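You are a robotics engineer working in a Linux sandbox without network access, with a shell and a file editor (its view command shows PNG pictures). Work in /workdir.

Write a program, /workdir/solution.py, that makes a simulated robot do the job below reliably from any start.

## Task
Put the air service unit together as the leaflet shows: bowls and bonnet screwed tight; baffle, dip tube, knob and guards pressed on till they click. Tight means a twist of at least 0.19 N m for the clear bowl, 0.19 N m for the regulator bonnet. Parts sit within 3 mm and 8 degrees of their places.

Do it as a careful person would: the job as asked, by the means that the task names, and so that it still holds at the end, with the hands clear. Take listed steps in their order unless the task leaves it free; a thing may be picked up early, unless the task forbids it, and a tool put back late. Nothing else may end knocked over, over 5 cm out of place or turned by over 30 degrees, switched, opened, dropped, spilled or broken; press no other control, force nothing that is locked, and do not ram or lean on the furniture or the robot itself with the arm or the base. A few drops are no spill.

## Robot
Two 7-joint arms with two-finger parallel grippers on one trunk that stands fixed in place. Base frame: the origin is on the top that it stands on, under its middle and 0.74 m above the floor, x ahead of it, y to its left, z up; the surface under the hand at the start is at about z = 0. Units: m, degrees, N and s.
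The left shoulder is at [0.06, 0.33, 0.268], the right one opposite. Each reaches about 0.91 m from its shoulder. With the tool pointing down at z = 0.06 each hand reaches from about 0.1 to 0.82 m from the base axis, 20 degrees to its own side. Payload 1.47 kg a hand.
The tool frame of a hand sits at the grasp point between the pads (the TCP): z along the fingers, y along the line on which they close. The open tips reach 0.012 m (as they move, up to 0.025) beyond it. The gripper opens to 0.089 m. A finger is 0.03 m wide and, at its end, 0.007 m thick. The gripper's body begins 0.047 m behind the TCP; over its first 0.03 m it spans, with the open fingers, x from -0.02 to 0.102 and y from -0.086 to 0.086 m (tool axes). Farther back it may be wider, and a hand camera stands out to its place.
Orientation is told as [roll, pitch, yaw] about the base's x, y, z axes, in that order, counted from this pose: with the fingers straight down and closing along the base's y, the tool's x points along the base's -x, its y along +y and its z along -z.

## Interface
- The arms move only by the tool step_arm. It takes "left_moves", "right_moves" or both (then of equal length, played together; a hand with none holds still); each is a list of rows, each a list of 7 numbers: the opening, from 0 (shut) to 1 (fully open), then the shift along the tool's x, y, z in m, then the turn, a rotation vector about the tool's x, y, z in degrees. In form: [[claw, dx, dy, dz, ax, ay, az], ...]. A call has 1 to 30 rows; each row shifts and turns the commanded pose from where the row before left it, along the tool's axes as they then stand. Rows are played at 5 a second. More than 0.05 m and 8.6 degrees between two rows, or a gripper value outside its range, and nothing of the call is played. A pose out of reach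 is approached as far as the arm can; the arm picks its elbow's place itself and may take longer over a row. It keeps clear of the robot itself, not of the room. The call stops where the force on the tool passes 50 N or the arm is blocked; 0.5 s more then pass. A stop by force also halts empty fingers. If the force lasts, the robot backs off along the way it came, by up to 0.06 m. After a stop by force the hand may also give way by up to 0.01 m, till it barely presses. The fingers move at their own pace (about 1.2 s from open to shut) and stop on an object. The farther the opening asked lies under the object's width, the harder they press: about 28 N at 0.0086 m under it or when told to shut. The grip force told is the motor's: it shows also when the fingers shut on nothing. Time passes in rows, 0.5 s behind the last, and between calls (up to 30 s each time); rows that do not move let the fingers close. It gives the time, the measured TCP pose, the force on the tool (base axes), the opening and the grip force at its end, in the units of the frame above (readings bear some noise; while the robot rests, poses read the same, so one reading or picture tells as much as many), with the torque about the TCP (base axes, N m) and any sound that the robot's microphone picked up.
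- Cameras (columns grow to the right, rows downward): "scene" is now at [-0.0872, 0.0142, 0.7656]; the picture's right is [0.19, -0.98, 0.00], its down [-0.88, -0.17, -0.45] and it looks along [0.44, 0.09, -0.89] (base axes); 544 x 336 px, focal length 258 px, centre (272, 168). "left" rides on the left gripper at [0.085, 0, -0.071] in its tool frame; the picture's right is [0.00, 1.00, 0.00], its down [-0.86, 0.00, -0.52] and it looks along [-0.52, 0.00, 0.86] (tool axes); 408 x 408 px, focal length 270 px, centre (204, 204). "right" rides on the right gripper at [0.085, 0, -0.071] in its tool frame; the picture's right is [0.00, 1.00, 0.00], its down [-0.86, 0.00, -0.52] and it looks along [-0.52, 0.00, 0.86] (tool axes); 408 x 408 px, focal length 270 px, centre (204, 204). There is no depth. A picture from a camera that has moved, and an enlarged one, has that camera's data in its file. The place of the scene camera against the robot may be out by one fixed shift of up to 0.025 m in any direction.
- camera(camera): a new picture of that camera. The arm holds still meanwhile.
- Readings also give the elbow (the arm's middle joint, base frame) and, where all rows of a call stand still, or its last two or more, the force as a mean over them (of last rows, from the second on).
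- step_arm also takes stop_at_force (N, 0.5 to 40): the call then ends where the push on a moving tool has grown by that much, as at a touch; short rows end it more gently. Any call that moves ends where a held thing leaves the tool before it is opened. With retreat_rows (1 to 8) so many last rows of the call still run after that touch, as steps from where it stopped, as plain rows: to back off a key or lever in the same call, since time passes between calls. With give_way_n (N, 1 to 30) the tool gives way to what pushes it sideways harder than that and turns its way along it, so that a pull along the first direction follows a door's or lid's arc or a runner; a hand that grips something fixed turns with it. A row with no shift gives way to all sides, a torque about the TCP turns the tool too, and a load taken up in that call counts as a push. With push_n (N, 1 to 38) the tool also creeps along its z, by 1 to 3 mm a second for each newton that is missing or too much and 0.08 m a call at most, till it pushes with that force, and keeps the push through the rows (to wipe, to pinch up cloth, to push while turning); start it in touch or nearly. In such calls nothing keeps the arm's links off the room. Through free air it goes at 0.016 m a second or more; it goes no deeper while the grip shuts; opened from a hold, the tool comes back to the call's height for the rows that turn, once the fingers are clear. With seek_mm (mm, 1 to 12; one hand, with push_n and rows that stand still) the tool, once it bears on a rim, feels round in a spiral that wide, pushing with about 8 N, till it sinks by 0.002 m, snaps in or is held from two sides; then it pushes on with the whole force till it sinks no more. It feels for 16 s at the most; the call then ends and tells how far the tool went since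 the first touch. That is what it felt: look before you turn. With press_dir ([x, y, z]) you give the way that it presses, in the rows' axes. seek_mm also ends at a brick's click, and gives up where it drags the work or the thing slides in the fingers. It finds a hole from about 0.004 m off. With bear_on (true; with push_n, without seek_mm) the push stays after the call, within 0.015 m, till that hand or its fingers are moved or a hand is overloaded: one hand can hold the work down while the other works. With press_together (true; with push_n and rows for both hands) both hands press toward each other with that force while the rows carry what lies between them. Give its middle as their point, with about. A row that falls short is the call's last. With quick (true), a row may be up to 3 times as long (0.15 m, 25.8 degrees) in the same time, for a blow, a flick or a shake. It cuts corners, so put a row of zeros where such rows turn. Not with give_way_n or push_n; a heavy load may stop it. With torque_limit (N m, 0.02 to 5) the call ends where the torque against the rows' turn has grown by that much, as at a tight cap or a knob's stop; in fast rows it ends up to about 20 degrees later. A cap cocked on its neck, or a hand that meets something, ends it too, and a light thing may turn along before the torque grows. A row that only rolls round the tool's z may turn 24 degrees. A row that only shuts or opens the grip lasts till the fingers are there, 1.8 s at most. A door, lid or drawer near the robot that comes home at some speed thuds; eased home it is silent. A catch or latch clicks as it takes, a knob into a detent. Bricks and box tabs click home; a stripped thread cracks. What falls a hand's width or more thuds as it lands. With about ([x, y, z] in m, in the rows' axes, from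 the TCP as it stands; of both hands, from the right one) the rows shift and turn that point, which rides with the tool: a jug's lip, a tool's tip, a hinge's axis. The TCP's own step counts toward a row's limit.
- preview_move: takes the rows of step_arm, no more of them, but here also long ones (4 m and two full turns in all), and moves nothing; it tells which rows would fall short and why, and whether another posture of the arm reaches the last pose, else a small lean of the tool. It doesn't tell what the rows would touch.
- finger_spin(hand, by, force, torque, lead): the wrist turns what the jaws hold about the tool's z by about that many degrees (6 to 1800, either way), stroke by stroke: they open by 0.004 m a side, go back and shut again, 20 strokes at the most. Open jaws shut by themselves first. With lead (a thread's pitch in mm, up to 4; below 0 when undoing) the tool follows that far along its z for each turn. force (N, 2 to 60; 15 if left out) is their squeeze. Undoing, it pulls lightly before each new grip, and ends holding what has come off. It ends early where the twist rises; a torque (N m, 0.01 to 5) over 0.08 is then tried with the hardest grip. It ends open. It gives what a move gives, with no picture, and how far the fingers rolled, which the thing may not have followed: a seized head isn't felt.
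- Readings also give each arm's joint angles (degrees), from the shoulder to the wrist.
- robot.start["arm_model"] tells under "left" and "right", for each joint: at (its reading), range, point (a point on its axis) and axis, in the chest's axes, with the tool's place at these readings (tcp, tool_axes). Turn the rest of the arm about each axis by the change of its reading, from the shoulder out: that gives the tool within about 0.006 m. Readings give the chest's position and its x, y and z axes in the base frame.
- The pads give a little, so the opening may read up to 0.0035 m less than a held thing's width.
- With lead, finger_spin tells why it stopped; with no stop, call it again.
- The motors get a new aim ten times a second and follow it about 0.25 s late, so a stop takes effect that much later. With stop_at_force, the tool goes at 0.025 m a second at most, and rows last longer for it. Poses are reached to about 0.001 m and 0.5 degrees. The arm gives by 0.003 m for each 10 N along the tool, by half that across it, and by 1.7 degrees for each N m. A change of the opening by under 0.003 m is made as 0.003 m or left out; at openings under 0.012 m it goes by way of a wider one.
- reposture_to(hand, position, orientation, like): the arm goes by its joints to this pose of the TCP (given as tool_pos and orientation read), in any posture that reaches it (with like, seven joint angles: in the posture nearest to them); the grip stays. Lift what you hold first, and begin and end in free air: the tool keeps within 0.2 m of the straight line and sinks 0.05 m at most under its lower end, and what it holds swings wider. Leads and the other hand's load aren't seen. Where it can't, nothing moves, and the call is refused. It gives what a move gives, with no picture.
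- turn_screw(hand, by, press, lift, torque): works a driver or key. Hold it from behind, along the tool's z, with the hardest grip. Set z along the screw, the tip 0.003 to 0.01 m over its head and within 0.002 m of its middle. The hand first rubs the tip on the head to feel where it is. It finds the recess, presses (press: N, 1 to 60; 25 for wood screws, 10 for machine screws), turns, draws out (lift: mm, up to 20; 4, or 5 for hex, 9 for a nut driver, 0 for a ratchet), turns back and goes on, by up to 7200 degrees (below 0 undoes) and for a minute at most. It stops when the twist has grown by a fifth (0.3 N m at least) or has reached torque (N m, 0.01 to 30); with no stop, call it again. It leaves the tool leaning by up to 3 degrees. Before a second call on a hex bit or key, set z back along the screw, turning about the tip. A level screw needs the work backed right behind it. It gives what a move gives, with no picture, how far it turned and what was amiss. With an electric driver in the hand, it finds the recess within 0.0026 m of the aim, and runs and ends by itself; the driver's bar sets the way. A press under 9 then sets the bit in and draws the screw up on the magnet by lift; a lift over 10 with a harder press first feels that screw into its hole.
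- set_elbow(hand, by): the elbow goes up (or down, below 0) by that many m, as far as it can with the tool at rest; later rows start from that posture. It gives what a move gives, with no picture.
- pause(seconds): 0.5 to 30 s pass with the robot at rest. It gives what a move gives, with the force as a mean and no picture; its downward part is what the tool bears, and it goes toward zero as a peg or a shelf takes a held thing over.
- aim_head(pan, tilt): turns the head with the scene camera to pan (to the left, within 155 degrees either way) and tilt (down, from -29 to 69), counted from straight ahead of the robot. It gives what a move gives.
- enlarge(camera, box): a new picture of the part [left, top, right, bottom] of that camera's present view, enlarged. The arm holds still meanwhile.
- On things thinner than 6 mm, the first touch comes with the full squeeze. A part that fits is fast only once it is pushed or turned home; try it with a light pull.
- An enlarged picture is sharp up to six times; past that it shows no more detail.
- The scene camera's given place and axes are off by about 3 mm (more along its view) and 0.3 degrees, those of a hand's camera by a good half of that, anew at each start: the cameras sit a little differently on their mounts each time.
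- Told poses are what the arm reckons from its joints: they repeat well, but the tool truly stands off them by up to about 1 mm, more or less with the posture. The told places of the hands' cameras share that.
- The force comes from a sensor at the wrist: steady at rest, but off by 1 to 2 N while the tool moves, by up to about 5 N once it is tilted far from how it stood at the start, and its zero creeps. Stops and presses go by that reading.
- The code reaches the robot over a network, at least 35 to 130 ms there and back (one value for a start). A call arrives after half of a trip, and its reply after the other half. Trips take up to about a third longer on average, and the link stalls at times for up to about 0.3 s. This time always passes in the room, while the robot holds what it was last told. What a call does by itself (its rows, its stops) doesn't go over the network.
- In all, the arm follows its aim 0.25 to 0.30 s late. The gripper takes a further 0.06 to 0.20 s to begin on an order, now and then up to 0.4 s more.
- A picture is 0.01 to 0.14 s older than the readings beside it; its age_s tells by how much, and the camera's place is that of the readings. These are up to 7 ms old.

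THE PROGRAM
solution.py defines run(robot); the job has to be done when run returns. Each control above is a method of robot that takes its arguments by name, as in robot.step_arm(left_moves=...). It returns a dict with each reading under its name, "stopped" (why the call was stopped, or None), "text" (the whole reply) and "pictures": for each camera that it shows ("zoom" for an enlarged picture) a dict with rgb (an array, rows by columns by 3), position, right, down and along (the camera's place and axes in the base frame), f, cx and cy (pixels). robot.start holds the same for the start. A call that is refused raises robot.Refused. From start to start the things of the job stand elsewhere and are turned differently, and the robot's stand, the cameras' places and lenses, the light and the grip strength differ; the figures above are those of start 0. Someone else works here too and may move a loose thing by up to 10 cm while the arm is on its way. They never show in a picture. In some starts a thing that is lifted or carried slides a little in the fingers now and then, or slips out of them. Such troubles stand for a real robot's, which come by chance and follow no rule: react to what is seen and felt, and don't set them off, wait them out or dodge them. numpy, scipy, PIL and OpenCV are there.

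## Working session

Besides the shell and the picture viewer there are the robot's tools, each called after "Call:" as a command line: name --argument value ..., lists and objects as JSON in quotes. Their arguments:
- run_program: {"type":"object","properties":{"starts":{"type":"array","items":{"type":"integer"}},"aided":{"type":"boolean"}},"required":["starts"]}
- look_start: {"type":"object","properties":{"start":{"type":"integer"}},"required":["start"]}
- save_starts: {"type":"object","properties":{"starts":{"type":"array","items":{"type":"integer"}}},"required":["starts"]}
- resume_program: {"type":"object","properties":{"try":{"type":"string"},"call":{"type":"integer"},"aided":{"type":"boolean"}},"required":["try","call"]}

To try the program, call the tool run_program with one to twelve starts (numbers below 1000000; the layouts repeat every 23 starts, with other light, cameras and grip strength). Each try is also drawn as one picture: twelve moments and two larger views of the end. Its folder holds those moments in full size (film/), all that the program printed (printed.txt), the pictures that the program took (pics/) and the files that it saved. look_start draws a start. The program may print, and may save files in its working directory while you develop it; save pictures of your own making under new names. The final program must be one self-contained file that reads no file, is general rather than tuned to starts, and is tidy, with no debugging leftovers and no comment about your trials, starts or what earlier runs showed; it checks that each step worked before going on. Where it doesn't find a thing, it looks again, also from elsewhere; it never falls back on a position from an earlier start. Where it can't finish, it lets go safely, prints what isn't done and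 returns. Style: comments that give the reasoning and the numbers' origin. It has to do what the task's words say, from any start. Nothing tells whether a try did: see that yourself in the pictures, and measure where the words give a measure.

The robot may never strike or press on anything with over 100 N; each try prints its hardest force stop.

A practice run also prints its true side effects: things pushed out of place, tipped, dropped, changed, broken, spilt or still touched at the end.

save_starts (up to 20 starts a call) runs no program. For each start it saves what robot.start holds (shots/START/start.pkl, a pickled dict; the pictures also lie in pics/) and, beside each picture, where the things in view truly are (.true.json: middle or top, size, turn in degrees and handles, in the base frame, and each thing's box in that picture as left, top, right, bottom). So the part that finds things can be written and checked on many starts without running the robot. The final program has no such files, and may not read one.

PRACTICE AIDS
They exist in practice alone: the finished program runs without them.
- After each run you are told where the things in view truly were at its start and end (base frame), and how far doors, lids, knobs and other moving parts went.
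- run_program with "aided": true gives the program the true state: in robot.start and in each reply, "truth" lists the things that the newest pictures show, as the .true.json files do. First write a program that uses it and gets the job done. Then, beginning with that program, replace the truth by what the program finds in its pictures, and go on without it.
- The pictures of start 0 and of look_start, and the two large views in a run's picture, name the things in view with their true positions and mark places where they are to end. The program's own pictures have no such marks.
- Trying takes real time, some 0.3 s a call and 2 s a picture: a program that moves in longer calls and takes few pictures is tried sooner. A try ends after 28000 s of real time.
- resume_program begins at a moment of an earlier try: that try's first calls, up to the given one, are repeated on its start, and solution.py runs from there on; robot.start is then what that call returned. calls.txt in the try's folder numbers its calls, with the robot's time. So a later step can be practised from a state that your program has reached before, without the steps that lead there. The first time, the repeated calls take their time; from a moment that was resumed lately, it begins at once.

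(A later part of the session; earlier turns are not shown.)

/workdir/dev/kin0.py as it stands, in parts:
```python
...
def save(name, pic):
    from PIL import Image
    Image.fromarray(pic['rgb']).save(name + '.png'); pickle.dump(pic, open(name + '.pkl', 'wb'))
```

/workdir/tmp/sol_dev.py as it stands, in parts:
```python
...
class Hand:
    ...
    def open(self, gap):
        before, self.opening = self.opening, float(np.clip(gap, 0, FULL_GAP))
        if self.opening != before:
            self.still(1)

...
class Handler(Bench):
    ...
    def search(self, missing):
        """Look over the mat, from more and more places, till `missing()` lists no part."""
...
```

Call:
run_program --starts '[300,301,302,303,304,305,306,307,308,309,310,311]' --aided false

```text
start 300: the program ran to its end; ended at 1248 s after 749 calls; force stops 0; side effects: none; picture: runs/049_start300/film.png
truly, at the start (base frame, m): swirl ring middle [0.444, 0.126, 0.005], turned 136.0 degrees; filter element middle [0.231, 0.245, 0.017], turned -8.0 degrees; poppet spring middle [0.49, -0.34, 0.008], turned -66.0 degrees; brass poppet middle [0.368, -0.414, 0.009], turned 42.0 degrees; regulator diaphragm middle [0.261, 0.074, 0.01], turned 53.0 degrees; main spring middle [0.11, -0.014, 0.018], turned -66.0 degrees; spring button middle [0.424, -0.122, 0.006], turned -125.0 degrees; filter baffle middle [0.385, 0.337, 0.009], turned 111.0 degrees; clear bowl middle [0.419, 0.025, 0.022], turned 75.0 degrees; bowl guard middle [0.472, 0.22, 0.026], turned -63.0 degrees; clear bowl middle [0.234, -0.068, 0.022], turned -67.0 degrees; bowl guard middle [0.237, 0.17, 0.026], turned -128.0 degrees; regulator knob middle [0.431, -0.25, 0.011], turned -159.0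 degrees; dip tube middle [0.427, -0.343, 0.009], turned -118.0 degrees; leaflet middle [0.627, -0.06, 0.133], turned -90.0 degrees
truly, at the end (base frame, m): filter baffle middle [0.348, 0.028, 0.119], turned 96.0 degrees; clear bowl middle [0.348, -0.148, 0.106], turned -158.0 degrees; bowl guard middle [0.348, 0.028, 0.088], turned -120.0 degrees; clear bowl middle [0.348, 0.028, 0.106], turned -159.0 degrees; bowl guard middle [0.348, -0.148, 0.088], turned -75.0 degrees; regulator bonnet middle [0.348, -0.06, 0.11], turned -31.0 degrees; regulator knob middle [0.348, -0.06, 0.145], turned -98.0 degrees; dip tube middle [0.348, -0.148, 0.096], turned -39.0 degrees
The unit is put together.

start 301: the program ran to its end; ended at 1398 s after 825 calls; force stops 0; side effects: none; picture: runs/049_start301/film.png
truly, at the start (base frame, m): swirl ring middle [0.136, 0.213, 0.005], turned -44.0 degrees; filter element middle [0.282, -0.032, 0.017], turned -115.0 degrees; poppet spring middle [0.344, -0.194, 0.008], turned -20.0 degrees; brass poppet middle [0.435, -0.031, 0.009], turned -40.0 degrees; regulator diaphragm middle [0.109, -0.13, 0.01], turned 117.0 degrees; main spring middle [0.384, -0.326, 0.018], turned -172.0 degrees; spring button middle [0.329, -0.476, 0.006], turned -101.0 degrees; filter baffle middle [0.265, 0.229, 0.009], turned 142.0 degrees; clear bowl middle [0.228, 0.333, 0.022], turned 105.0 degrees; bowl guard middle [0.422, 0.186, 0.026], turned -12.0 degrees; clear bowl middle [0.16, -0.013, 0.022], turned 60.0 degrees; bowl guard middle [0.459, 0.384, 0.026], turned 18.0 degrees; regulator bonnet middle [0.243, -0.322, 0.021], turned 69.0 degrees; regulator knob middle [0.422, -0.183, 0.011], turned -39.0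 degrees; dip tube middle [0.456, -0.377, 0.009], turned -113.0 degrees; leaflet middle [0.627, -0.01, 0.133], turned -90.0 degrees
truly, at the end (base frame, m): filter baffle middle [0.348, 0.078, 0.119], turned 143.0 degrees; clear bowl middle [0.348, -0.098, 0.106], turned -89.0 degrees; bowl guard middle [0.348, -0.098, 0.088], turned -163.0 degrees; clear bowl middle [0.348, 0.078, 0.106], turned 111.0 degrees; bowl guard middle [0.348, 0.078, 0.088], turned 150.0 degrees; regulator bonnet middle [0.348, -0.01, 0.11], turned -128.0 degrees; regulator knob middle [0.348, -0.01, 0.145], turned -24.0 degrees; dip tube middle [0.348, -0.098, 0.096], turned -34.0 degrees
dip tube: the dip tube slipped out of the fingers
The unit is put together.

start 302: the program ran to its end; ended at 1314 s after 765 calls; force stops 0; side effects: none; picture: runs/049_start302/film.png
truly, at the start (base frame, m): swirl ring middle [0.447, 0.291, 0.005], turned 28.0 degrees; filter element middle [0.193, 0.195, 0.017], turned -109.0 degrees; poppet spring middle [0.449, 0.023, 0.008], turned 134.0 degrees; brass poppet middle [0.49, -0.069, 0.009], turned 137.0 degrees; regulator diaphragm middle [0.237, -0.004, 0.01], turned -149.0 degrees; main spring middle [0.316, -0.208, 0.018], turned -30.0 degrees; spring button middle [0.274, -0.265, 0.006], turned 27.0 degrees; filter baffle middle [0.173, -0.083, 0.009], turned -95.0 degrees; clear bowl middle [0.13, 0.105, 0.022], turned 131.0 degrees; bowl guard middle [0.269, 0.156, 0.026], turned 161.0 degrees; clear bowl middle [0.513, -0.294, 0.022], turned 119.0 degrees; bowl guard middle [0.353, 0.394, 0.026], turned 162.0 degrees; regulator bonnet middle [0.233, -0.361, 0.021], turned -164.0 degrees; regulator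 knob middle [0.405, -0.148, 0.011], turned 151.0 degrees; dip tube middle [0.494, -0.208, 0.009], turned -180.0 degrees; leaflet middle [0.617, 0.033, 0.133], turned -89.0 degrees
truly, at the end (base frame, m): 
The unit is put together.

start 303: the program ran to its end; ended at 1306 s after 734 calls; force stops 0; side effects: none; picture: runs/049_start303/film.png
truly, at the start (base frame, m): swirl ring middle [0.457, 0.374, 0.005], turned -6.0 degrees; filter element middle [0.225, 0.021, 0.017], turned 47.0 degrees; regulator diaphragm middle [0.141, -0.156, 0.01], turned -132.0 degrees; main spring middle [0.327, -0.203, 0.018], turned 45.0 degrees; spring button middle [0.426, -0.116, 0.006], turned 12.0 degrees; filter baffle middle [0.429, 0.231, 0.009], turned 1.0 degrees; clear bowl middle [0.467, 0.072, 0.022], turned 22.0 degrees; bowl guard middle [0.349, 0.392, 0.026], turned -171.0 degrees; clear bowl middle [0.13, 0.014, 0.022], turned -6.0 degrees; bowl guard middle [0.256, 0.285, 0.026], turned -153.0 degrees; regulator bonnet middle [0.35, -0.331, 0.021], turned 159.0 degrees; regulator knob middle [0.473, -0.2, 0.011], turned 35.0 degrees; dip tube middle [0.532, -0.324, 0.009], turned -136.0 degrees; leaflet middle [0.627, 0.04, 0.133], turned -90.0 degrees
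truly, at the end (base frame, m): 
The unit is put together.

start 304: the program ran to its end; ended at 1446 s after 872 calls; force stops 0; side effects: none; picture: runs/049_start304/film.png
truly, at the start (base frame, m): swirl ring middle [0.209, -0.187, 0.005], turned -78.0 degrees; filter element middle [0.245, 0.372, 0.017], turned -37.0 degrees; regulator diaphragm middle [0.024, -0.232, 0.01], turned 82.0 degrees; main spring middle [0.385, -0.109, 0.018], turned 130.0 degrees; spring button middle [0.306, -0.324, 0.006], turned -58.0 degrees; filter baffle middle [0.372, -0.03, 0.009], turned -8.0 degrees; clear bowl middle [0.063, 0.211, 0.022], turned -115.0 degrees; bowl guard middle [0.369, 0.323, 0.026], turned -159.0 degrees; clear bowl middle [0.094, -0.048, 0.022], turned 103.0 degrees; bowl guard middle [0.199, 0.155, 0.026], turned 144.0 degrees; regulator knob middle [0.407, -0.168, 0.011], turned 171.0 degrees; dip tube middle [0.367, -0.251, 0.009], turned 40.0 degrees; leaflet middle [0.556, -0.091, 0.133], turned -88.0 degrees
truly, at the end (base frame, m): 
diaphragm: the hand was held up on its way to the diaphragm
guard: the guard does not go down
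The unit is put together.

start 305: the program ran to its end; ended at 1498 s after 899 calls; force stops 0; side effects: none; picture: runs/049_start305/film.png
truly, at the start (base frame, m): swirl ring middle [0.216, 0.072, 0.005], turned -161.0 degrees; filter element middle [0.392, 0.044, 0.017], turned -73.0 degrees; poppet spring middle [0.367, -0.431, 0.008], turned 122.0 degrees; brass poppet middle [0.224, -0.1, 0.009], turned -60.0 degrees; regulator diaphragm middle [0.371, -0.515, 0.01], turned 104.0 degrees; main spring middle [0.212, -0.328, 0.018], turned -72.0 degrees; spring button middle [0.194, -0.265, 0.006], turned -62.0 degrees; filter baffle middle [0.142, 0.143, 0.009], turned -151.0 degrees; clear bowl middle [0.199, -0.165, 0.022], turned 121.0 degrees; bowl guard middle [0.285, 0.407, 0.026], turned -106.0 degrees; clear bowl middle [0.087, -0.144, 0.022], turned 56.0 degrees; bowl guard middle [0.31, 0.16, 0.026], turned -103.0 degrees; regulator bonnet middle [0.279, -0.408, 0.021], turned 125.0 degrees; regulator knob middle [0.328, -0.318, 0.011], turned 63.0 degrees; dip tube middle [0.414, -0.127, 0.009], turned -159.0 degrees; leaflet middle [0.568, -0.141, 0.133], turned -89.0 degrees
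truly, at the end (base frame, m): filter baffle middle [0.298, -0.022, 0.119], turned 164.0 degrees; clear bowl middle [0.298, -0.198, 0.106], turned 47.0 degrees; bowl guard middle [0.298, -0.198, 0.088], turned -62.0 degrees; clear bowl middle [0.298, -0.022, 0.106], turned -19.0 degrees; bowl guard middle [0.298, -0.022, 0.088], turned -165.0 degrees; regulator bonnet middle [0.298, -0.11, 0.11], turned -44.0 degrees; regulator knob middle [0.298, -0.11, 0.145], turned 93.0 degrees; dip tube middle [0.298, -0.198, 0.096], turned 100.0 degrees
filter element: the filter element has slid in the fingers
dip tube: the dip tube slipped out of the fingers
The unit is put together.

start 306: the program ran to its end; ended at 1427 s after 819 calls; force stops 0; side effects: none; picture: runs/049_start306/film.png
truly, at the start (base frame, m): swirl ring middle [0.404, 0.286, 0.005], turned -87.0 degrees; filter element middle [0.328, 0.35, 0.017], turned 159.0 degrees; poppet spring middle [0.486, 0.022, 0.008], turned 173.0 degrees; brass poppet middle [0.265, -0.108, 0.009], turned 124.0 degrees; regulator diaphragm middle [0.18, -0.335, 0.01], turned -176.0 degrees; main spring middle [0.178, -0.182, 0.018], turned 53.0 degrees; spring button middle [0.481, -0.036, 0.006], turned 5.0 degrees; filter baffle middle [0.264, 0.163, 0.009], turned -122.0 degrees; clear bowl middle [0.444, 0.18, 0.022], turned -15.0 degrees; bowl guard middle [0.247, 0.253, 0.026], turned -110.0 degrees; clear bowl middle [0.19, 0.006, 0.022], turned 167.0 degrees; bowl guard middle [0.182, 0.135, 0.026], turned -81.0 degrees; regulator bonnet middle [0.578, -0.3, 0.021], turned 50.0 degrees; regulator knob middle [0.37, -0.171, 0.011], turned 15.0 degrees; dip tube middle [0.401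, -0.465, 0.009], turned -82.0 degrees; leaflet middle [0.627, 0.04, 0.133], turned -90.0 degrees
truly, at the end (base frame, m): 
bonnet: things are not where they seemed to be
guard: the guard has slid in the fingers
The unit is put together.

start 307: the program ran to its end; ended at 1300 s after 769 calls; force stops 0; side effects: none; picture: runs/049_start307/film.png
truly, at the start (base frame, m): swirl ring middle [0.215, 0.269, 0.005], turned 42.0 degrees; filter element middle [0.417, 0.085, 0.017], turned 66.0 degrees; poppet spring middle [0.267, -0.21, 0.008], turned 80.0 degrees; brass poppet middle [0.294, -0.383, 0.009], turned 147.0 degrees; regulator diaphragm middle [0.108, -0.13, 0.01], turned 19.0 degrees; main spring middle [0.329, -0.259, 0.018], turned -51.0 degrees; spring button middle [0.426, -0.277, 0.006], turned 139.0 degrees; filter baffle middle [0.465, 0.147, 0.009], turned 126.0 degrees; clear bowl middle [0.405, 0.36, 0.022], turned 180.0 degrees; bowl guard middle [0.368, 0.242, 0.026], turned 140.0 degrees; clear bowl middle [0.145, 0.006, 0.022], turned 36.0 degrees; bowl guard middle [0.26, 0.401, 0.026], turned -65.0 degrees; regulator bonnet middle [0.425, -0.04, 0.021], turned -128.0 degrees; regulator knob middle [0.246, 0.002, 0.011], turned -116.0 degrees; dip tube middle [0.474, -0.343, 0.009], turned 102.0 degrees; leaflet middle [0.627, 0.04, 0.133], turned -90.0 degrees
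truly, at the end (base frame, m): swirl ring middle [0.348, 0.128, 0.071], turned 0.0 degrees; filter element middle [0.348, 0.128, 0.093], turned 81.0 degrees; filter baffle middle [0.348, 0.128, 0.119], turned 95.0 degrees; clear bowl middle [0.348, -0.048, 0.106], turned 56.0 degrees; bowl guard middle [0.348, -0.048, 0.088], turned -150.0 degrees; clear bowl middle [0.348, 0.128, 0.106], turned -82.0 degrees; bowl guard middle [0.348, 0.128, 0.088], turned -75.0 degrees; regulator bonnet middle [0.348, 0.04, 0.11], turned 119.0 degrees; regulator knob middle [0.348, 0.04, 0.145], turned -101.0 degrees; dip tube middle [0.348, -0.048, 0.096], turned -87.0 degrees
swirl ring: things are not where they seemed to be
The unit is put together.

start 308: the program ran to its end; ended at 1404 s after 805 calls; force stops 0; side effects: none; picture: runs/049_start308/film.png
truly, at the start (base frame, m): swirl ring middle [0.247, 0.387, 0.005], turned 82.0 degrees; filter element middle [0.422, 0.127, 0.017], turned -119.0 degrees; brass poppet middle [0.376, -0.236, 0.009], turned -131.0 degrees; regulator diaphragm middle [0.102, -0.017, 0.01], turned -156.0 degrees; main spring middle [0.185, -0.367, 0.018], turned -32.0 degrees; spring button middle [0.303, -0.201, 0.006], turned -10.0 degrees; filter baffle middle [0.186, 0.349, 0.009], turned -69.0 degrees; clear bowl middle [0.361, 0.221, 0.022], turned 51.0 degrees; bowl guard middle [0.265, 0.268, 0.026], turned 99.0 degrees; clear bowl middle [0.403, -0.147, 0.022], turned 24.0 degrees; bowl guard middle [0.104, 0.199, 0.026], turned -39.0 degrees; regulator bonnet middle [0.358, -0.366, 0.021], turned 96.0 degrees; regulator knob middle [0.199, -0.438, 0.011], turned -170.0 degrees; dip tube middle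 [0.185, -0.065, 0.009], turned -91.0 degrees; leaflet middle [0.572, -0.021, 0.133], turned -90.0 degrees
truly, at the end (base frame, m): swirl ring middle [0.298, 0.078, 0.071], turned 52.0 degrees; filter element middle [0.298, 0.078, 0.093], turned -134.0 degrees; clear bowl middle [0.298, 0.078, 0.106], turned -126.0 degrees; bowl guard middle [0.298, 0.078, 0.088], turned -14.0 degrees; clear bowl middle [0.298, -0.098, 0.106], turned -9.0 degrees; bowl guard middle [0.298, -0.098, 0.088], turned -75.0 degrees; regulator bonnet middle [0.298, -0.01, 0.11], turned -7.0 degrees; regulator knob middle [0.298, -0.01, 0.145], turned -170.0 degrees; dip tube middle [0.298, -0.098, 0.096], turned -74.0 degrees
diaphragm: things are not where they seemed to be
main spring: the left arm finds no clear way
The unit is put together.

start 309: the program ran to its end; ended at 1459 s after 876 calls; force stops 0; side effects: none; picture: runs/049_start309/film.png
truly, at the start (base frame, m): swirl ring middle [0.265, -0.011, 0.005], turned -117.0 degrees; filter element middle [0.362, 0.288, 0.017], turned -45.0 degrees; regulator diaphragm middle [0.476, -0.195, 0.01], turned 109.0 degrees; main spring middle [0.105, -0.058, 0.018], turned 152.0 degrees; spring button middle [0.465, -0.273, 0.006], turned 156.0 degrees; filter baffle middle [0.229, 0.052, 0.009], turned 32.0 degrees; clear bowl middle [0.482, 0.367, 0.022], turned 25.0 degrees; bowl guard middle [0.44, 0.198, 0.026], turned 163.0 degrees; clear bowl middle [0.471, -0.039, 0.022], turned -48.0 degrees; bowl guard middle [0.247, 0.317, 0.026], turned 71.0 degrees; regulator bonnet middle [0.277, -0.222, 0.021], turned 91.0 degrees; regulator knob middle [0.37, -0.397, 0.011], turned 85.0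 degrees; dip tube middle [0.389, -0.179, 0.009], turned 37.0 degrees; leaflet middle [0.627, 0.04, 0.133], turned -90.0 degrees
truly, at the end (base frame, m): 
poppet spring: the hand was held up on its way to the poppet spring
poppet spring: the hand was held up on its way to the poppet spring
The unit is put together.

start 310: the program ran to its end; ended at 1513 s after 864 calls; force stops 0; side effects: none; picture: runs/049_start310/film.png
truly, at the start (base frame, m): filter element middle [0.154, 0.183, 0.017], turned -5.0 degrees; brass poppet middle [0.21, -0.045, 0.009], turned 54.0 degrees; regulator diaphragm middle [0.046, -0.143, 0.01], turned 73.0 degrees; main spring middle [0.289, -0.183, 0.018], turned -44.0 degrees; spring button middle [0.312, -0.37, 0.006], turned 94.0 degrees; clear bowl middle [0.376, 0.316, 0.022], turned -11.0 degrees; bowl guard middle [0.304, 0.474, 0.026], turned -165.0 degrees; clear bowl middle [0.39, 0.066, 0.022], turned -46.0 degrees; bowl guard middle [0.22, 0.35, 0.026], turned -168.0 degrees; regulator bonnet middle [0.474, -0.252, 0.021], turned 26.0 degrees; regulator knob middle [0.408, -0.165, 0.011], turned 53.0 degrees; dip tube middle [0.24, 0.062, 0.009], turned 71.0 degrees; leaflet middle [0.577, 0.09, 0.133], turned -90.0 degrees
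truly, at the end (base frame, m): clear bowl middle [0.298, 0.002, 0.106], turned 10.0 degrees; bowl guard middle [0.298, 0.178, 0.088], turned -59.0 degrees; clear bowl middle [0.298, 0.178, 0.106], turned -176.0 degrees; bowl guard middle [0.298, 0.002, 0.088], turned 72.0 degrees; regulator bonnet middle [0.298, 0.09, 0.11], turned 4.0 degrees; regulator knob middle [0.298, 0.09, 0.145], turned 53.0 degrees; dip tube middle [0.298, 0.002, 0.096], turned -56.0 degrees
poppet spring: the left arm finds no clear way
bonnet: things are not where they seemed to be
bonnet: things are not where they seemed to be
The unit is put together.

start 311: the program ran to its end; ended at 1350 s after 789 calls; force stops 0; side effects: none; picture: runs/049_start311/film.png
truly, at the start (base frame, m): filter element middle [0.185, 0.287, 0.017], turned -93.0 degrees; poppet spring middle [0.315, -0.193, 0.008], turned -114.0 degrees; brass poppet middle [0.394, -0.115, 0.009], turned 60.0 degrees; regulator diaphragm middle [0.277, -0.291, 0.01], turned 42.0 degrees; main spring middle [0.216, -0.148, 0.018], turned 33.0 degrees; spring button middle [0.135, 0.13, 0.006], turned 100.0 degrees; filter baffle middle [0.269, 0.149, 0.009], turned 178.0 degrees; clear bowl middle [0.445, 0.305, 0.022], turned -173.0 degrees; bowl guard middle [0.483, 0.403, 0.026], turned -84.0 degrees; clear bowl middle [0.174, -0.238, 0.022], turned 63.0 degrees; bowl guard middle [0.468, 0.051, 0.026], turned -31.0 degrees; regulator bonnet middle [0.434, -0.241, 0.021], turned -131.0 degrees; regulator knob middle [0.185, -0.334, 0.011], turned 176.0 degrees; dip tube middle [0.233, -0.049, 0.009], turned -87.0 degrees; leaflet middle [0.627, 0.09, 0.133], turned -90.0 degrees
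truly, at the end (base frame, m): 
The unit is put together.
```

```bash
cd /workdir; cp solution.py tmp/solution_049.py; rm -rf tmp/src_049final; cp -r src tmp/src_049final; cat dev/ends.py; python3 dev/ends.py runs/049_start302 runs/049_start303 runs/049_start304 runs/049_start306 runs/049_start309 runs/049_start311; ls runs/049_start302 runs/049_start302/film
```

```text
import sys,glob
from PIL import Image
ims=[]
for d in sys.argv[1:]:
    im=Image.open(d+'/film.png'); ims.append(im.crop((0,600,640,1000)))
W=2; H=(len(ims)+1)//2
out=Image.new('RGB',(640*W,400*H))
for k,im in enumerate(ims): out.paste(im,(640*(k%W),400*(k//W)))
out.save('/workdir/tmp/ends.png')
runs/049_start302:
calls.txt
film
film.png
pics
printed.txt
solution.py

runs/049_start302/film:
00_0s.png
01_34s.png
02_81s.png
03_119s.png
04_172s.png
05_244s.png
06_381s.png
07_531s.png
08_715s.png
09_907s.png
10_1170s.png
11_1314s.png
```

View /workdir/tmp/ends.png

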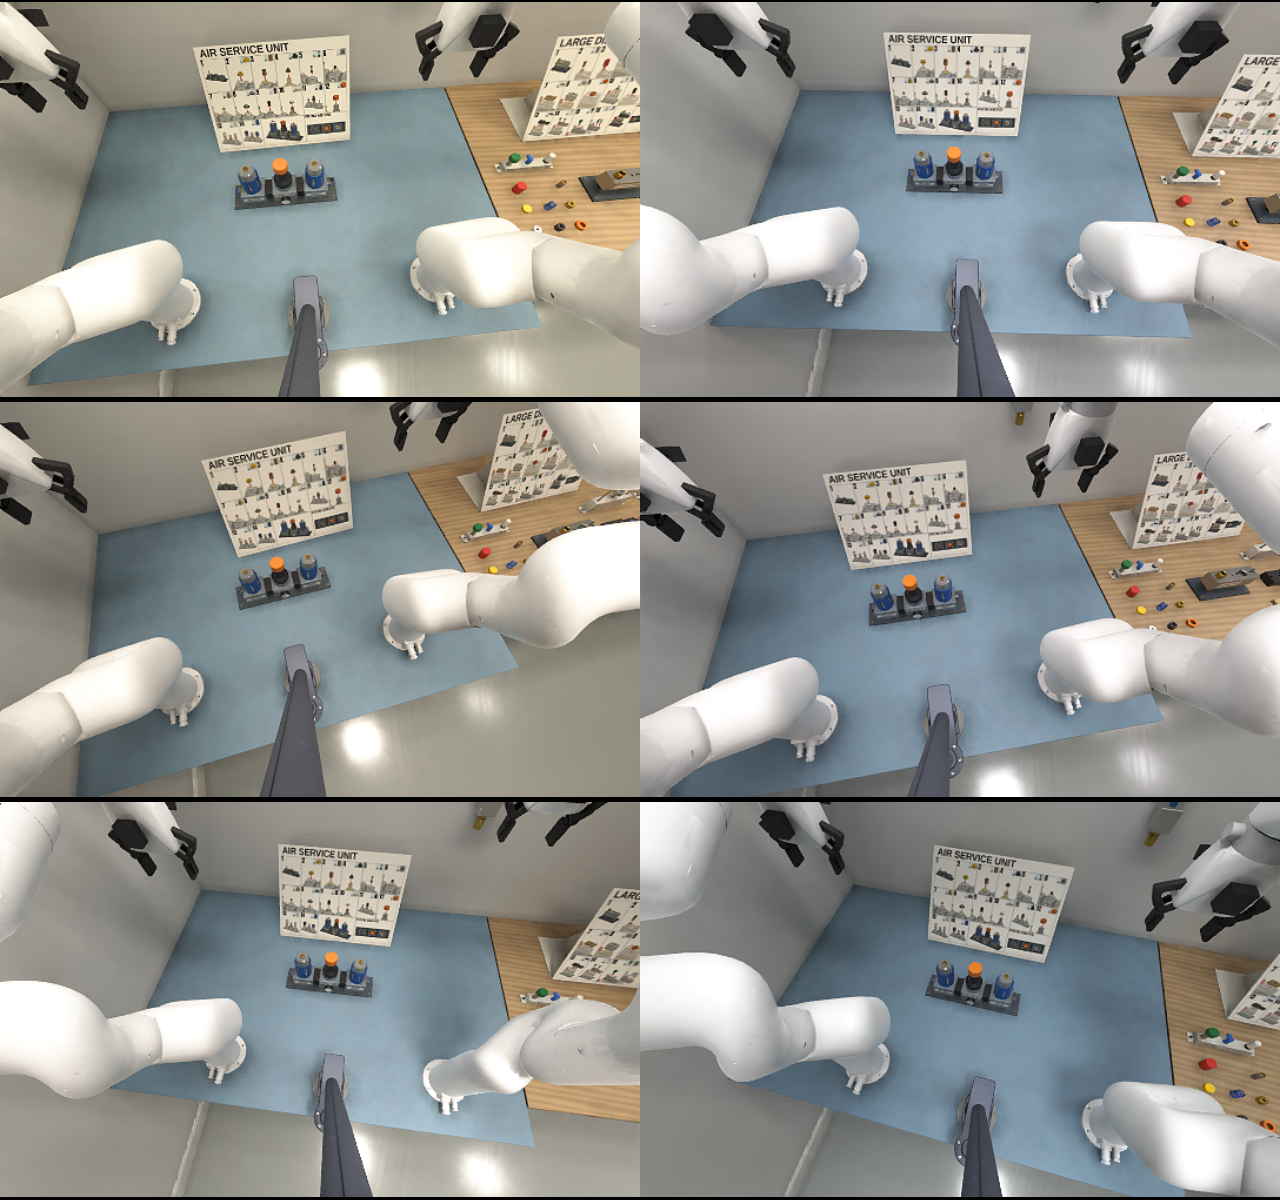

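```bash
cd /workdir; head -5 runs/049_start304/calls.txt; grep -ciE 'click' runs/049_start3*/calls.txt; grep -iE 'finger_spin' runs/049_start304/calls.txt | head -20; ls runs/049_start304/pics | tail -8; cat dev/seats.py | head -40
```

```text
1 0.4 s enlarge
2 2.6 s reposture_to
3 4.0 s reposture_to
4 5.7 s reposture_to
5 7.1 s reposture_to
runs/049_start300/calls.txt:0
runs/049_start301/calls.txt:0
runs/049_start302/calls.txt:0
runs/049_start303/calls.txt:0
runs/049_start304/calls.txt:0
runs/049_start305/calls.txt:0
runs/049_start306/calls.txt:0
runs/049_start307/calls.txt:0
runs/049_start308/calls.txt:0
runs/049_start309/calls.txt:0
runs/049_start310/calls.txt:0
runs/049_start311/calls.txt:0
535 744.0 s finger_spin
624 941.9 s finger_spin
711 1170.5 s finger_spin
908_zoom.json
908_zoom.png
912_zoom.json
912_zoom.png
919_zoom.json
919_zoom.png
931_zoom.json
931_zoom.png
# last true height / offset / tilt of every part at its seat check, from the dev logs
import sys,re,glob
want={'swirl ring':66,'filter element':76,'baffle':110,'dip tube':66,'poppet spring':56,'poppet':71,'diaphragm':82,'main spring':87,'spring button':117,'bonnet':72,'knob':134,'bowl':56,'guard':56}
for d in sorted(glob.glob(sys.argv[1])):
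    rows=[]
    for l in open(d+'/log.txt'):
        m=re.match(r'#(\d+) sits (.*?) \[.*?\] ([\d.]+) ?(.*)',l)
        if m: rows.append((m.group(2),float(m.group(3)),m.group(4),m.group(1)))
    bad=[]
    for k,(n,share,t,c) in enumerate(rows):
        if n in('baffle','dip tube','bonnet','knob') and k+1<len(rows) and rows[k+1][0]==n: continue
        if n in ('bowl','guard'):
            m=re.search(r'z\[([\d.]+)',t)
            if m and float(m.group(1))>56.4 and k+1<len(rows) and rows[k+1][0]==n: continue
        m=re.search(r'TRUE \[(.*?), (.*?)\] z\[([\d.]+).*tilt (\d+)',t)
        if not m: bad.append((c,n,'no truth',share)); continue
        x,y,z,tilt=map(float,m.groups())
        if abs(z-want[n])>1.1 or 3<tilt<177 or (x*x+y*y)**.5>2.9 or share<0.5: bad.append((c,n,x,y,z,tilt,share))
    print(d,len(rows),bad)
```

```bash
cd /workdir; sed -n 1990,2334p solution.py
```

```text
                part.given_up = True
            if self.room.at_hand(wanted):
                return
        raise Stuck(f"the {wanted.name} is not to be found")

    # -- taking and putting down

    def come_down(self, pick):
        """Measure the part, come halfway, measure it again and come all the way."""
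        part, hand, grip, axes = pick.part, pick.hand, pick.grip, pick.axes
        for rise in (0.035, 0):
            pose = measure(hand, part) if in_sight(hand, part, part.base, part.axis) else (part.base, part.axis)
            if pose is None:
                raise Surprise
            part.base, part.axis = pose
            if abs(part.axis[2]) < 0.99:
                axes = swing(flat(axes @ grip.axis), flat(part.axis)) @ axes
            if not hand.feel(grip.tool_at(part.base, axes) + rise * unit(pick.rise), axes):
                raise Trouble(f"the hand was held up on its way to the {part.kind.name}")

    def take(self, pick):
        """Carry out a pick, after a fresh look from above it: the part may have been moved meanwhile."""
        part, hand, grip = pick.part, pick.hand, pick.grip
        if pick.stow is not hand.other.parked:
            self.park(hand)
            hand.other.parked = pick.stow
        self.park(hand.other)
        hand.open(pick.gap)
        part.base, part.axis = pick.end
        hand.travel(pick.posture, (pick.position() + pick.rise, pick.axes))
        if look_round(hand) or not second_look(hand, part):
            raise Surprise
        with hand.dipping(unit(pick.rise)):
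            try:
                self.come_down(pick)
                if pick.sweep is not None:
                    hand.feel(hand.aim[0] + pick.sweep)
                    part.base = part.base + hand.aim[0] - pick.position()
                    return part.lose()
                opening, least = part.kind.squeeze(grip.gap)
                hand.open(opening)
                if not least < hand.gap < grip.gap + 0.002:
                    raise Trouble(f"the fingers did not close on the {part.kind.name} as they should")
            except Trouble:
                part.lose()
                hand.open(pick.gap)
                raise
            position, axes = hand.pose
            part.grip, part.marks = Grip((part.base - position) @ axes * [1, 0, 1], grip.axis, grip.gap), None
            hand.part, hand.pick, part.hand = part, pick, hand
            self.check_grip(hand)
        self.check_grip(hand)

    def check_grip(self, hand):
        """Whether the part still sits in the fingers as it was taken. One that has slid is to be put
        down as it lay and taken anew, which is surer than going by an estimate of how it sits now."""
        part = hand.part
        if in_sight(hand, part, *hand.held()):
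            if part.marks is None:
                part.marks = GripMarks(hand)
            elif part.marks.moved(hand):
                hand.still(5)   # time for the fingers to close, should they be empty
                part.slid, hand.pick.lean_down = True, hand.pick.lean
        hand.check_hold()
        return not part.slid

    def let_go(self, hand):
        part = hand.part
        part.base, part.axis = hand.held()
        hand.open(part.grip.gap + MARGIN)
        hand.part = part.hand = None

    def put_down(self, hand):
        """Set the held part on a free spot, feeling for the mat. One that has slid may hang lower
        by up to its length, and may topple when it is let go."""
        part = hand.part
        extra = part.shape.height * part.slid
        hover = HOVER + extra / 2
        wish = part, hand, part.grip, hand.pick.lean_down, hand.pose[0], hover
        hand.travel_to_any(self.planner.put_down(*wish) or self.planner.put_down(*wish, count=60))
        if look_round(hand):
            raise Surprise
        if not self.check_grip(hand) and not extra:
            return
        position = hand.aim[0] - hover * Z
        with hand.dipping():
            if not hand.feel(position + (0.015 + extra) * Z) and not part.slid:
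                part.slid = True
                hand.check_hold()
                raise Trouble(f"the {part.kind.name} met something before the mat")
            hand.feel(position - 0.006 * Z, step=0.002)
            hand.check_hold()
            self.let_go(hand)
        part.base, part.axis = part.kind.settled(part.base, part.axis)
        if part.slid:
            part.lose()

    def fetch(self, kind):
        """Get a part of this kind to hang upright from a hand; returns the hand."""
        for _ in range(10):
            hand = next((hand for hand in self.hands if hand.part), None)
            if hand and hand.pick.lean_down is None:
                return hand
            if hand:
                self.put_down(hand)
                continue
            self.survey(kind)
            pick = self.planner.plan(self.room.at_hand(kind))
            # A pick counts as failed till the part is in the hand; if the part is then found
            # elsewhere, swept or moved, the mark on its old place does no harm.
            self.planner.failures.append(pick)
            self.take(pick)
            if pick.hand.part:
                self.planner.failures.pop()
        raise Trouble(f"the {kind.name} won't stand up")

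    def take_stock(self):
        """After trouble: a hand that has lost its part opens, and the part counts as missing."""
        for hand in self.hands:
            if hand.part:
                hand.still(5)
                if not hand.holds():
                    hand.part.lose()
                    hand.open(FULL_GAP)

    def withdraw(self):
        """Put down what is still held, and take the hands clear."""
        for hand in sorted(self.hands, key=lambda hand: hand.part is None) * 3 if self.room else ():
            try:
                if hand.part:
                    hand.pick.lean_down = hand.pick.lean
                    self.put_down(hand)
                self.park(hand)
            except (Trouble, ValueError):
                self.take_stock()
        for hand in self.hands:
            if hand.part:   # no free spot is to be had: it goes on whatever is under it
                with hand.dipping():
                    hand.feel(flat(hand.aim[0]))
                    self.let_go(hand)


# ---------------------------------------------------------------- the job

@dataclass
class Step:
    kind: Kind
    station: str
    seat: float      # height of the part's foot when it is home, in mm
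    how: str = "set"
    rest: float = 0  # how far above its seat the hand can set it down, in mm


# The leaflet's order. The seats follow from the heights of the bosses and of the parts below. The
# poppet spring drops into a bore that is too narrow for the fingers, and the diaphragm's soft hub
# passes over the poppet's stem only when it isn't squeezed.
STEPS = [Step(RING, "filter", 66), Step(ELEMENT, "filter", 76), Step(BAFFLE, "filter", 110, "press", 2),
         Step(DIP_TUBE, "oiler", 66, "press", 1.5),
         Step(POPPET_SPRING, "regulator", 56, rest=20), Step(POPPET, "regulator", 71),
         Step(DIAPHRAGM, "regulator", 82, rest=3.5),
         Step(MAIN_SPRING, "regulator", 87), Step(BUTTON, "regulator", 117), Step(BONNET, "regulator", 72, "screw", 6),
         Step(KNOB, "regulator", 134, "press", 2),
         Step(BOWL, "filter", 56, "screw", 6), Step(BOWL, "oiler", 56, "screw", 6),
         Step(GUARD, "filter", 56, "press", 1.5), Step(GUARD, "oiler", 56, "press", 1.5)]

PITCH = 2        # mm; the threads are three turns long
TIGHT = 0.3      # N m; half as much again as the 0.19 that is asked for
ATTEMPTS = 20    # at each step


class Fitter(Handler):
    """Puts the parts on the unit."""

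    def top_of(self, station):
        """The height of the highest thing on a station."""
        centre = self.room.station(station)
        return max([STATION_SHAPES[station].height] + [part.base[2] + part.shape.height for part in self.room.parts
                                                       if part.fitted and norm(flat(part.base - centre)) < 0.02])

    def seat(self, hand, step, above=0.0):
        """Each hand goes by where it saw the stations itself, which takes out its own errors."""
        return hand.stations[step.station] + (step.seat + above) * MM * Z

    def ways_over(self, hand, step):
        """The ways in which the hand could hold the part 30 mm over all that is on its station."""
        grip, rest = hand.part.grip if hand.part else upright_grip(step.kind), self.seat(hand, step, step.rest)
        rise = (self.top_of(step.station) - rest[2] + 0.03) * Z
        axes = np.array([leaning(0, yaw) for yaw in YAWS])
        positions = grip.tool_at(rest, axes)
        # The fingers are meant to come close to this station's own stack and to the unit's body.
        beside = [solid for solid in self.room.solids()
                  if norm(flat(solid.centre - rest)) > 0.02 and solid.reach < 0.1 or solid.reach > 0.2]
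        ways = hand.approaches(positions, axes, gripper_balls(grip.gap + 0.008), beside, rise)
        return [(positions[k] + rise, axes[k], posture) for _, k, posture, _ in ways]

    def lower(self, hand, step):
        """Lower the held part onto its station; tells whether it got down. The fits are close, so
        it often stops on a chamfer: a light push that gives way sideways takes it in."""
        position = hand.part.grip.tool_at(self.seat(hand, step, step.rest), hand.aim[1])

        def left_to_go():
            return hand.pose[0][2] - position[2] if hand.holds() else 0

        hand.feel(hand.aim[0] - 0.015 * Z)
        hand.feel(position - 0.004 * Z, step=0.002)
        before = math.inf
        while 0.0025 < left_to_go() < before - 0.001:
            before = left_to_go()
            if before > 0.015:
                hand.push(8, 3, give_way_n=2)
                hand.feel(flat(hand.aim[0]) + (position[2] - 0.004) * Z, step=0.002)
            if left_to_go() > 0.0025:
                hand.push(8, 8, give_way_n=2)
        if left_to_go() > 0.0025:
            hand.push(8, 5, seek_mm=3)
        return left_to_go() < 0.0025

    def seen_on_station(self, hand, step, above):
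        """Whether the part's outline shows that far above its seat, give or take 3 mm."""
        seat, shape, boss = self.seat(hand, step, above), step.kind.shape, self.room.station("regulator")
        picture = close_up(hand, seat + shape.height / 2 * Z, shape.framed)
        screens = hand.fingers() + [Tube(boss, boss + RIMS["regulator"][0] * Z, 0.02, 0.008)]
        base, _, share = fit_shape([picture], shape, seat, Z, shifts([X, Y], 0.001) + shifts([Z], 0.002), screens,
                                   widths=(10, 7, 5, 3, 2))
        return share > 0.3 and abs(base[2] - seat[2]) < 0.003

    def check_station(self, hand, step, part, above, felt):
        """Look for the part on its station, from two more sides if need be, and then on the mat.
        If it shows in neither place, what was felt decides."""
        for _ in range(3):
            if self.seen_on_station(hand, step, above):
                return
            facings = [turn(Z, yaw) @ hand.aim[1] for yaw in (120, -120, 70, -70)]
            with suppress(NoWay):
                hand.go([hand.aim[0]] * len(facings), facings, costs=(0, 0.3, 0.6, 0.6))
        seat = part.base
        part.lose()
        self.search(lambda: [part] * (part.base is None))
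        if part.base is not None or not felt:
            raise Trouble(f"the {step.kind.name} did not stay on the unit")
        part.base, part.axis, part.fitted = seat, Z, True

    def place(self, step):
        """Fetch a part and leave it on its station; returns the hand and the part."""
        hand = self.fetch(step.kind)
        part = hand.part
        hand.travel_to_any(self.ways_over(hand, step))
        if not self.check_grip(hand):
            raise Trouble(f"the {step.kind.name} has slid in the fingers")
        with hand.dipping():
            if not self.lower(hand, step):
                part.slid, hand.pick.lean_down = True, 0
                raise Trouble(f"the {step.kind.name} does not go down")
            felt = hand.holds()
            self.let_go(hand)
        part.base, part.axis, part.fitted = self.room.station(step.station) + step.seat * MM * Z, Z, True
        hand.open(FULL_GAP)
        self.check_station(hand, step, part, step.rest if step.how != "set" else 0, felt)
        return hand, part

    def press(self, hand, step, since):
        """Press the part home with the fingertips, harder and harder till it clicks. The pads'
        friction would not do for that. A guard is reached on either side of its bowl."""
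        gap = 2 * BOWL.shape.radius + 0.001 if step.kind is GUARD else 0
        home = self.seat(hand, step) + (step.kind.shape.height + tip_reach(gap)) * Z
        wide = gap and gap + MARGIN
        hand.open(wide)
        hand.feel(home + 0.008 * Z)
        hand.open(gap)
        hand.feel(home - 0.005 * Z, step=0.002)
        for force in (14, 18, 22, 26, 30, 34, 38, 38):
            if not self.link.clicked(since) and -0.003 < hand.pose[0][2] - home[2] < 0.009:
                hand.push(force, 8, give_way_n=6 if gap else 3)
        hand.open(wide)   # pads that rub on the bowl would wedge as they rise
        if not self.link.clicked(since):
            raise Trouble(f"the {step.kind.name} did not click")

    def spin(self, hand, degrees, **how):
        """Turn the part along its thread; tells how far the fingers rolled, and whether the twist stopped them."""
        lead = math.copysign(PITCH, degrees)
        reply = self.link.call("finger_spin", hand=hand.side, by=degrees, lead=lead, force=20, **how)
        hand.aim, hand.opening = (hand.pose[0], frame(-Z, hand.pose[1][:, 0])), hand.gap
        return abs(reply["fingers rolled"]), "torque" in (reply["stopped"] or "")

    def screw(self, hand, step, part):
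        """Turn the part down till the twist reaches TIGHT. If it does so well before the thread's
        three turns are made, the part is cocked and is backed off."""
        grip, tight = upright_grip(step.kind), False
        hand.open(grip.gap + MARGIN)
        foot = self.seat(hand, step, max(0, step.rest - PITCH * part.turned / 360))
        if not hand.feel(grip.tool_at(foot, hand.aim[1])):
            raise Trouble(f"the fingers can't get round the {step.kind.name}")
        for _ in range(4):
            if not tight:
                rolled, tight = self.spin(hand, 1440, torque=TIGHT)
                part.turned += rolled
        if not tight:
            raise Trouble(f"the {step.kind.name} did not take its thread")
        if part.turned < 2.4 * 360:
            self.spin(hand, -part.turned - 180, torque=2 * TIGHT)
            part.turned = 0
            hand.open(grip.gap + MARGIN)
            raise Trouble(f"the {step.kind.name} jammed in its thread")

    def fasten(self, hand, step, part, since):
        with hand.dipping():
            if step.how == "press":
                self.press(hand, step, since)
            else:
                self.screw(hand, step, part)
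        hand.open(FULL_GAP)
        self.check_station(hand, step, part, 0, True)

    def complete(self, step):
        """Try a step till it has worked; each attempt goes on from what the last one left."""
        self.planner.fitters = [hand for hand in self.hands if self.ways_over(hand, step)] or self.hands
        hand = part = since = None
        for attempt in range(ATTEMPTS):
            try:
                if not (part and part.fitted):
                    since = len(self.link.sounds)
                    hand, part = self.place(step)
                if step.how != "set":
                    if attempt or norm(flat(hand.aim[0] - self.seat(hand, step))) > 0.01:
                        hand.travel_to_any(self.ways_over(hand, step))
                    self.fasten(hand, step, part, since)
                return
            except (Trouble, ValueError) as trouble:   # a fit with nothing to go on raises the latter
                print(f"{step.kind.name}: {trouble}")
                self.take_stock()
        raise Stuck(f"gave up on the {step.kind.name}")


def run(robot):
    fitter, to_do = Fitter(robot), list(STEPS)
    try:
        fitter.set_up([step.kind for step in STEPS])
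        while to_do:
            fitter.complete(to_do[0])
            to_do.pop(0)
    except Exception as trouble:   # whatever it is, the hands still have to let go and come clear
        print(f"Stopped: {trouble}. Not done:", ", ".join(f"{step.kind.name} on the {step.station}" for step in to_do))
    else:
        print("The unit is put together.")
    fitter.withdraw()
```

```bash
cd /workdir; cat > tmp/last.py <<'E'
import sys,glob,re
from PIL import Image
ds=sys.argv[1:]
W=Image.new('RGB',(300*len(ds),600))
for i,d in enumerate(ds):
    fs=sorted(glob.glob(d+'/pics/*_zoom.png'),key=lambda f:int(re.search(r'(\d+)_zoom',f).group(1)))
    W.paste(Image.open(fs[-1]).convert('RGB').resize((300,300)),(300*i,0))
    im=Image.open(sorted(glob.glob(d+'/film/*.png'))[-1]).convert('RGB')
    film=Image.open(d+'/film.png').convert('RGB')
    W.paste(film.crop((760,600,1160,1000)).resize((300,300)),(300*i,300))
W.save('tmp/last.png')
E
python3 tmp/last.py runs/049_start302 runs/049_start303 runs/049_start304 runs/049_start306 runs/049_start309 runs/049_start311
```

```text
(no output)
```

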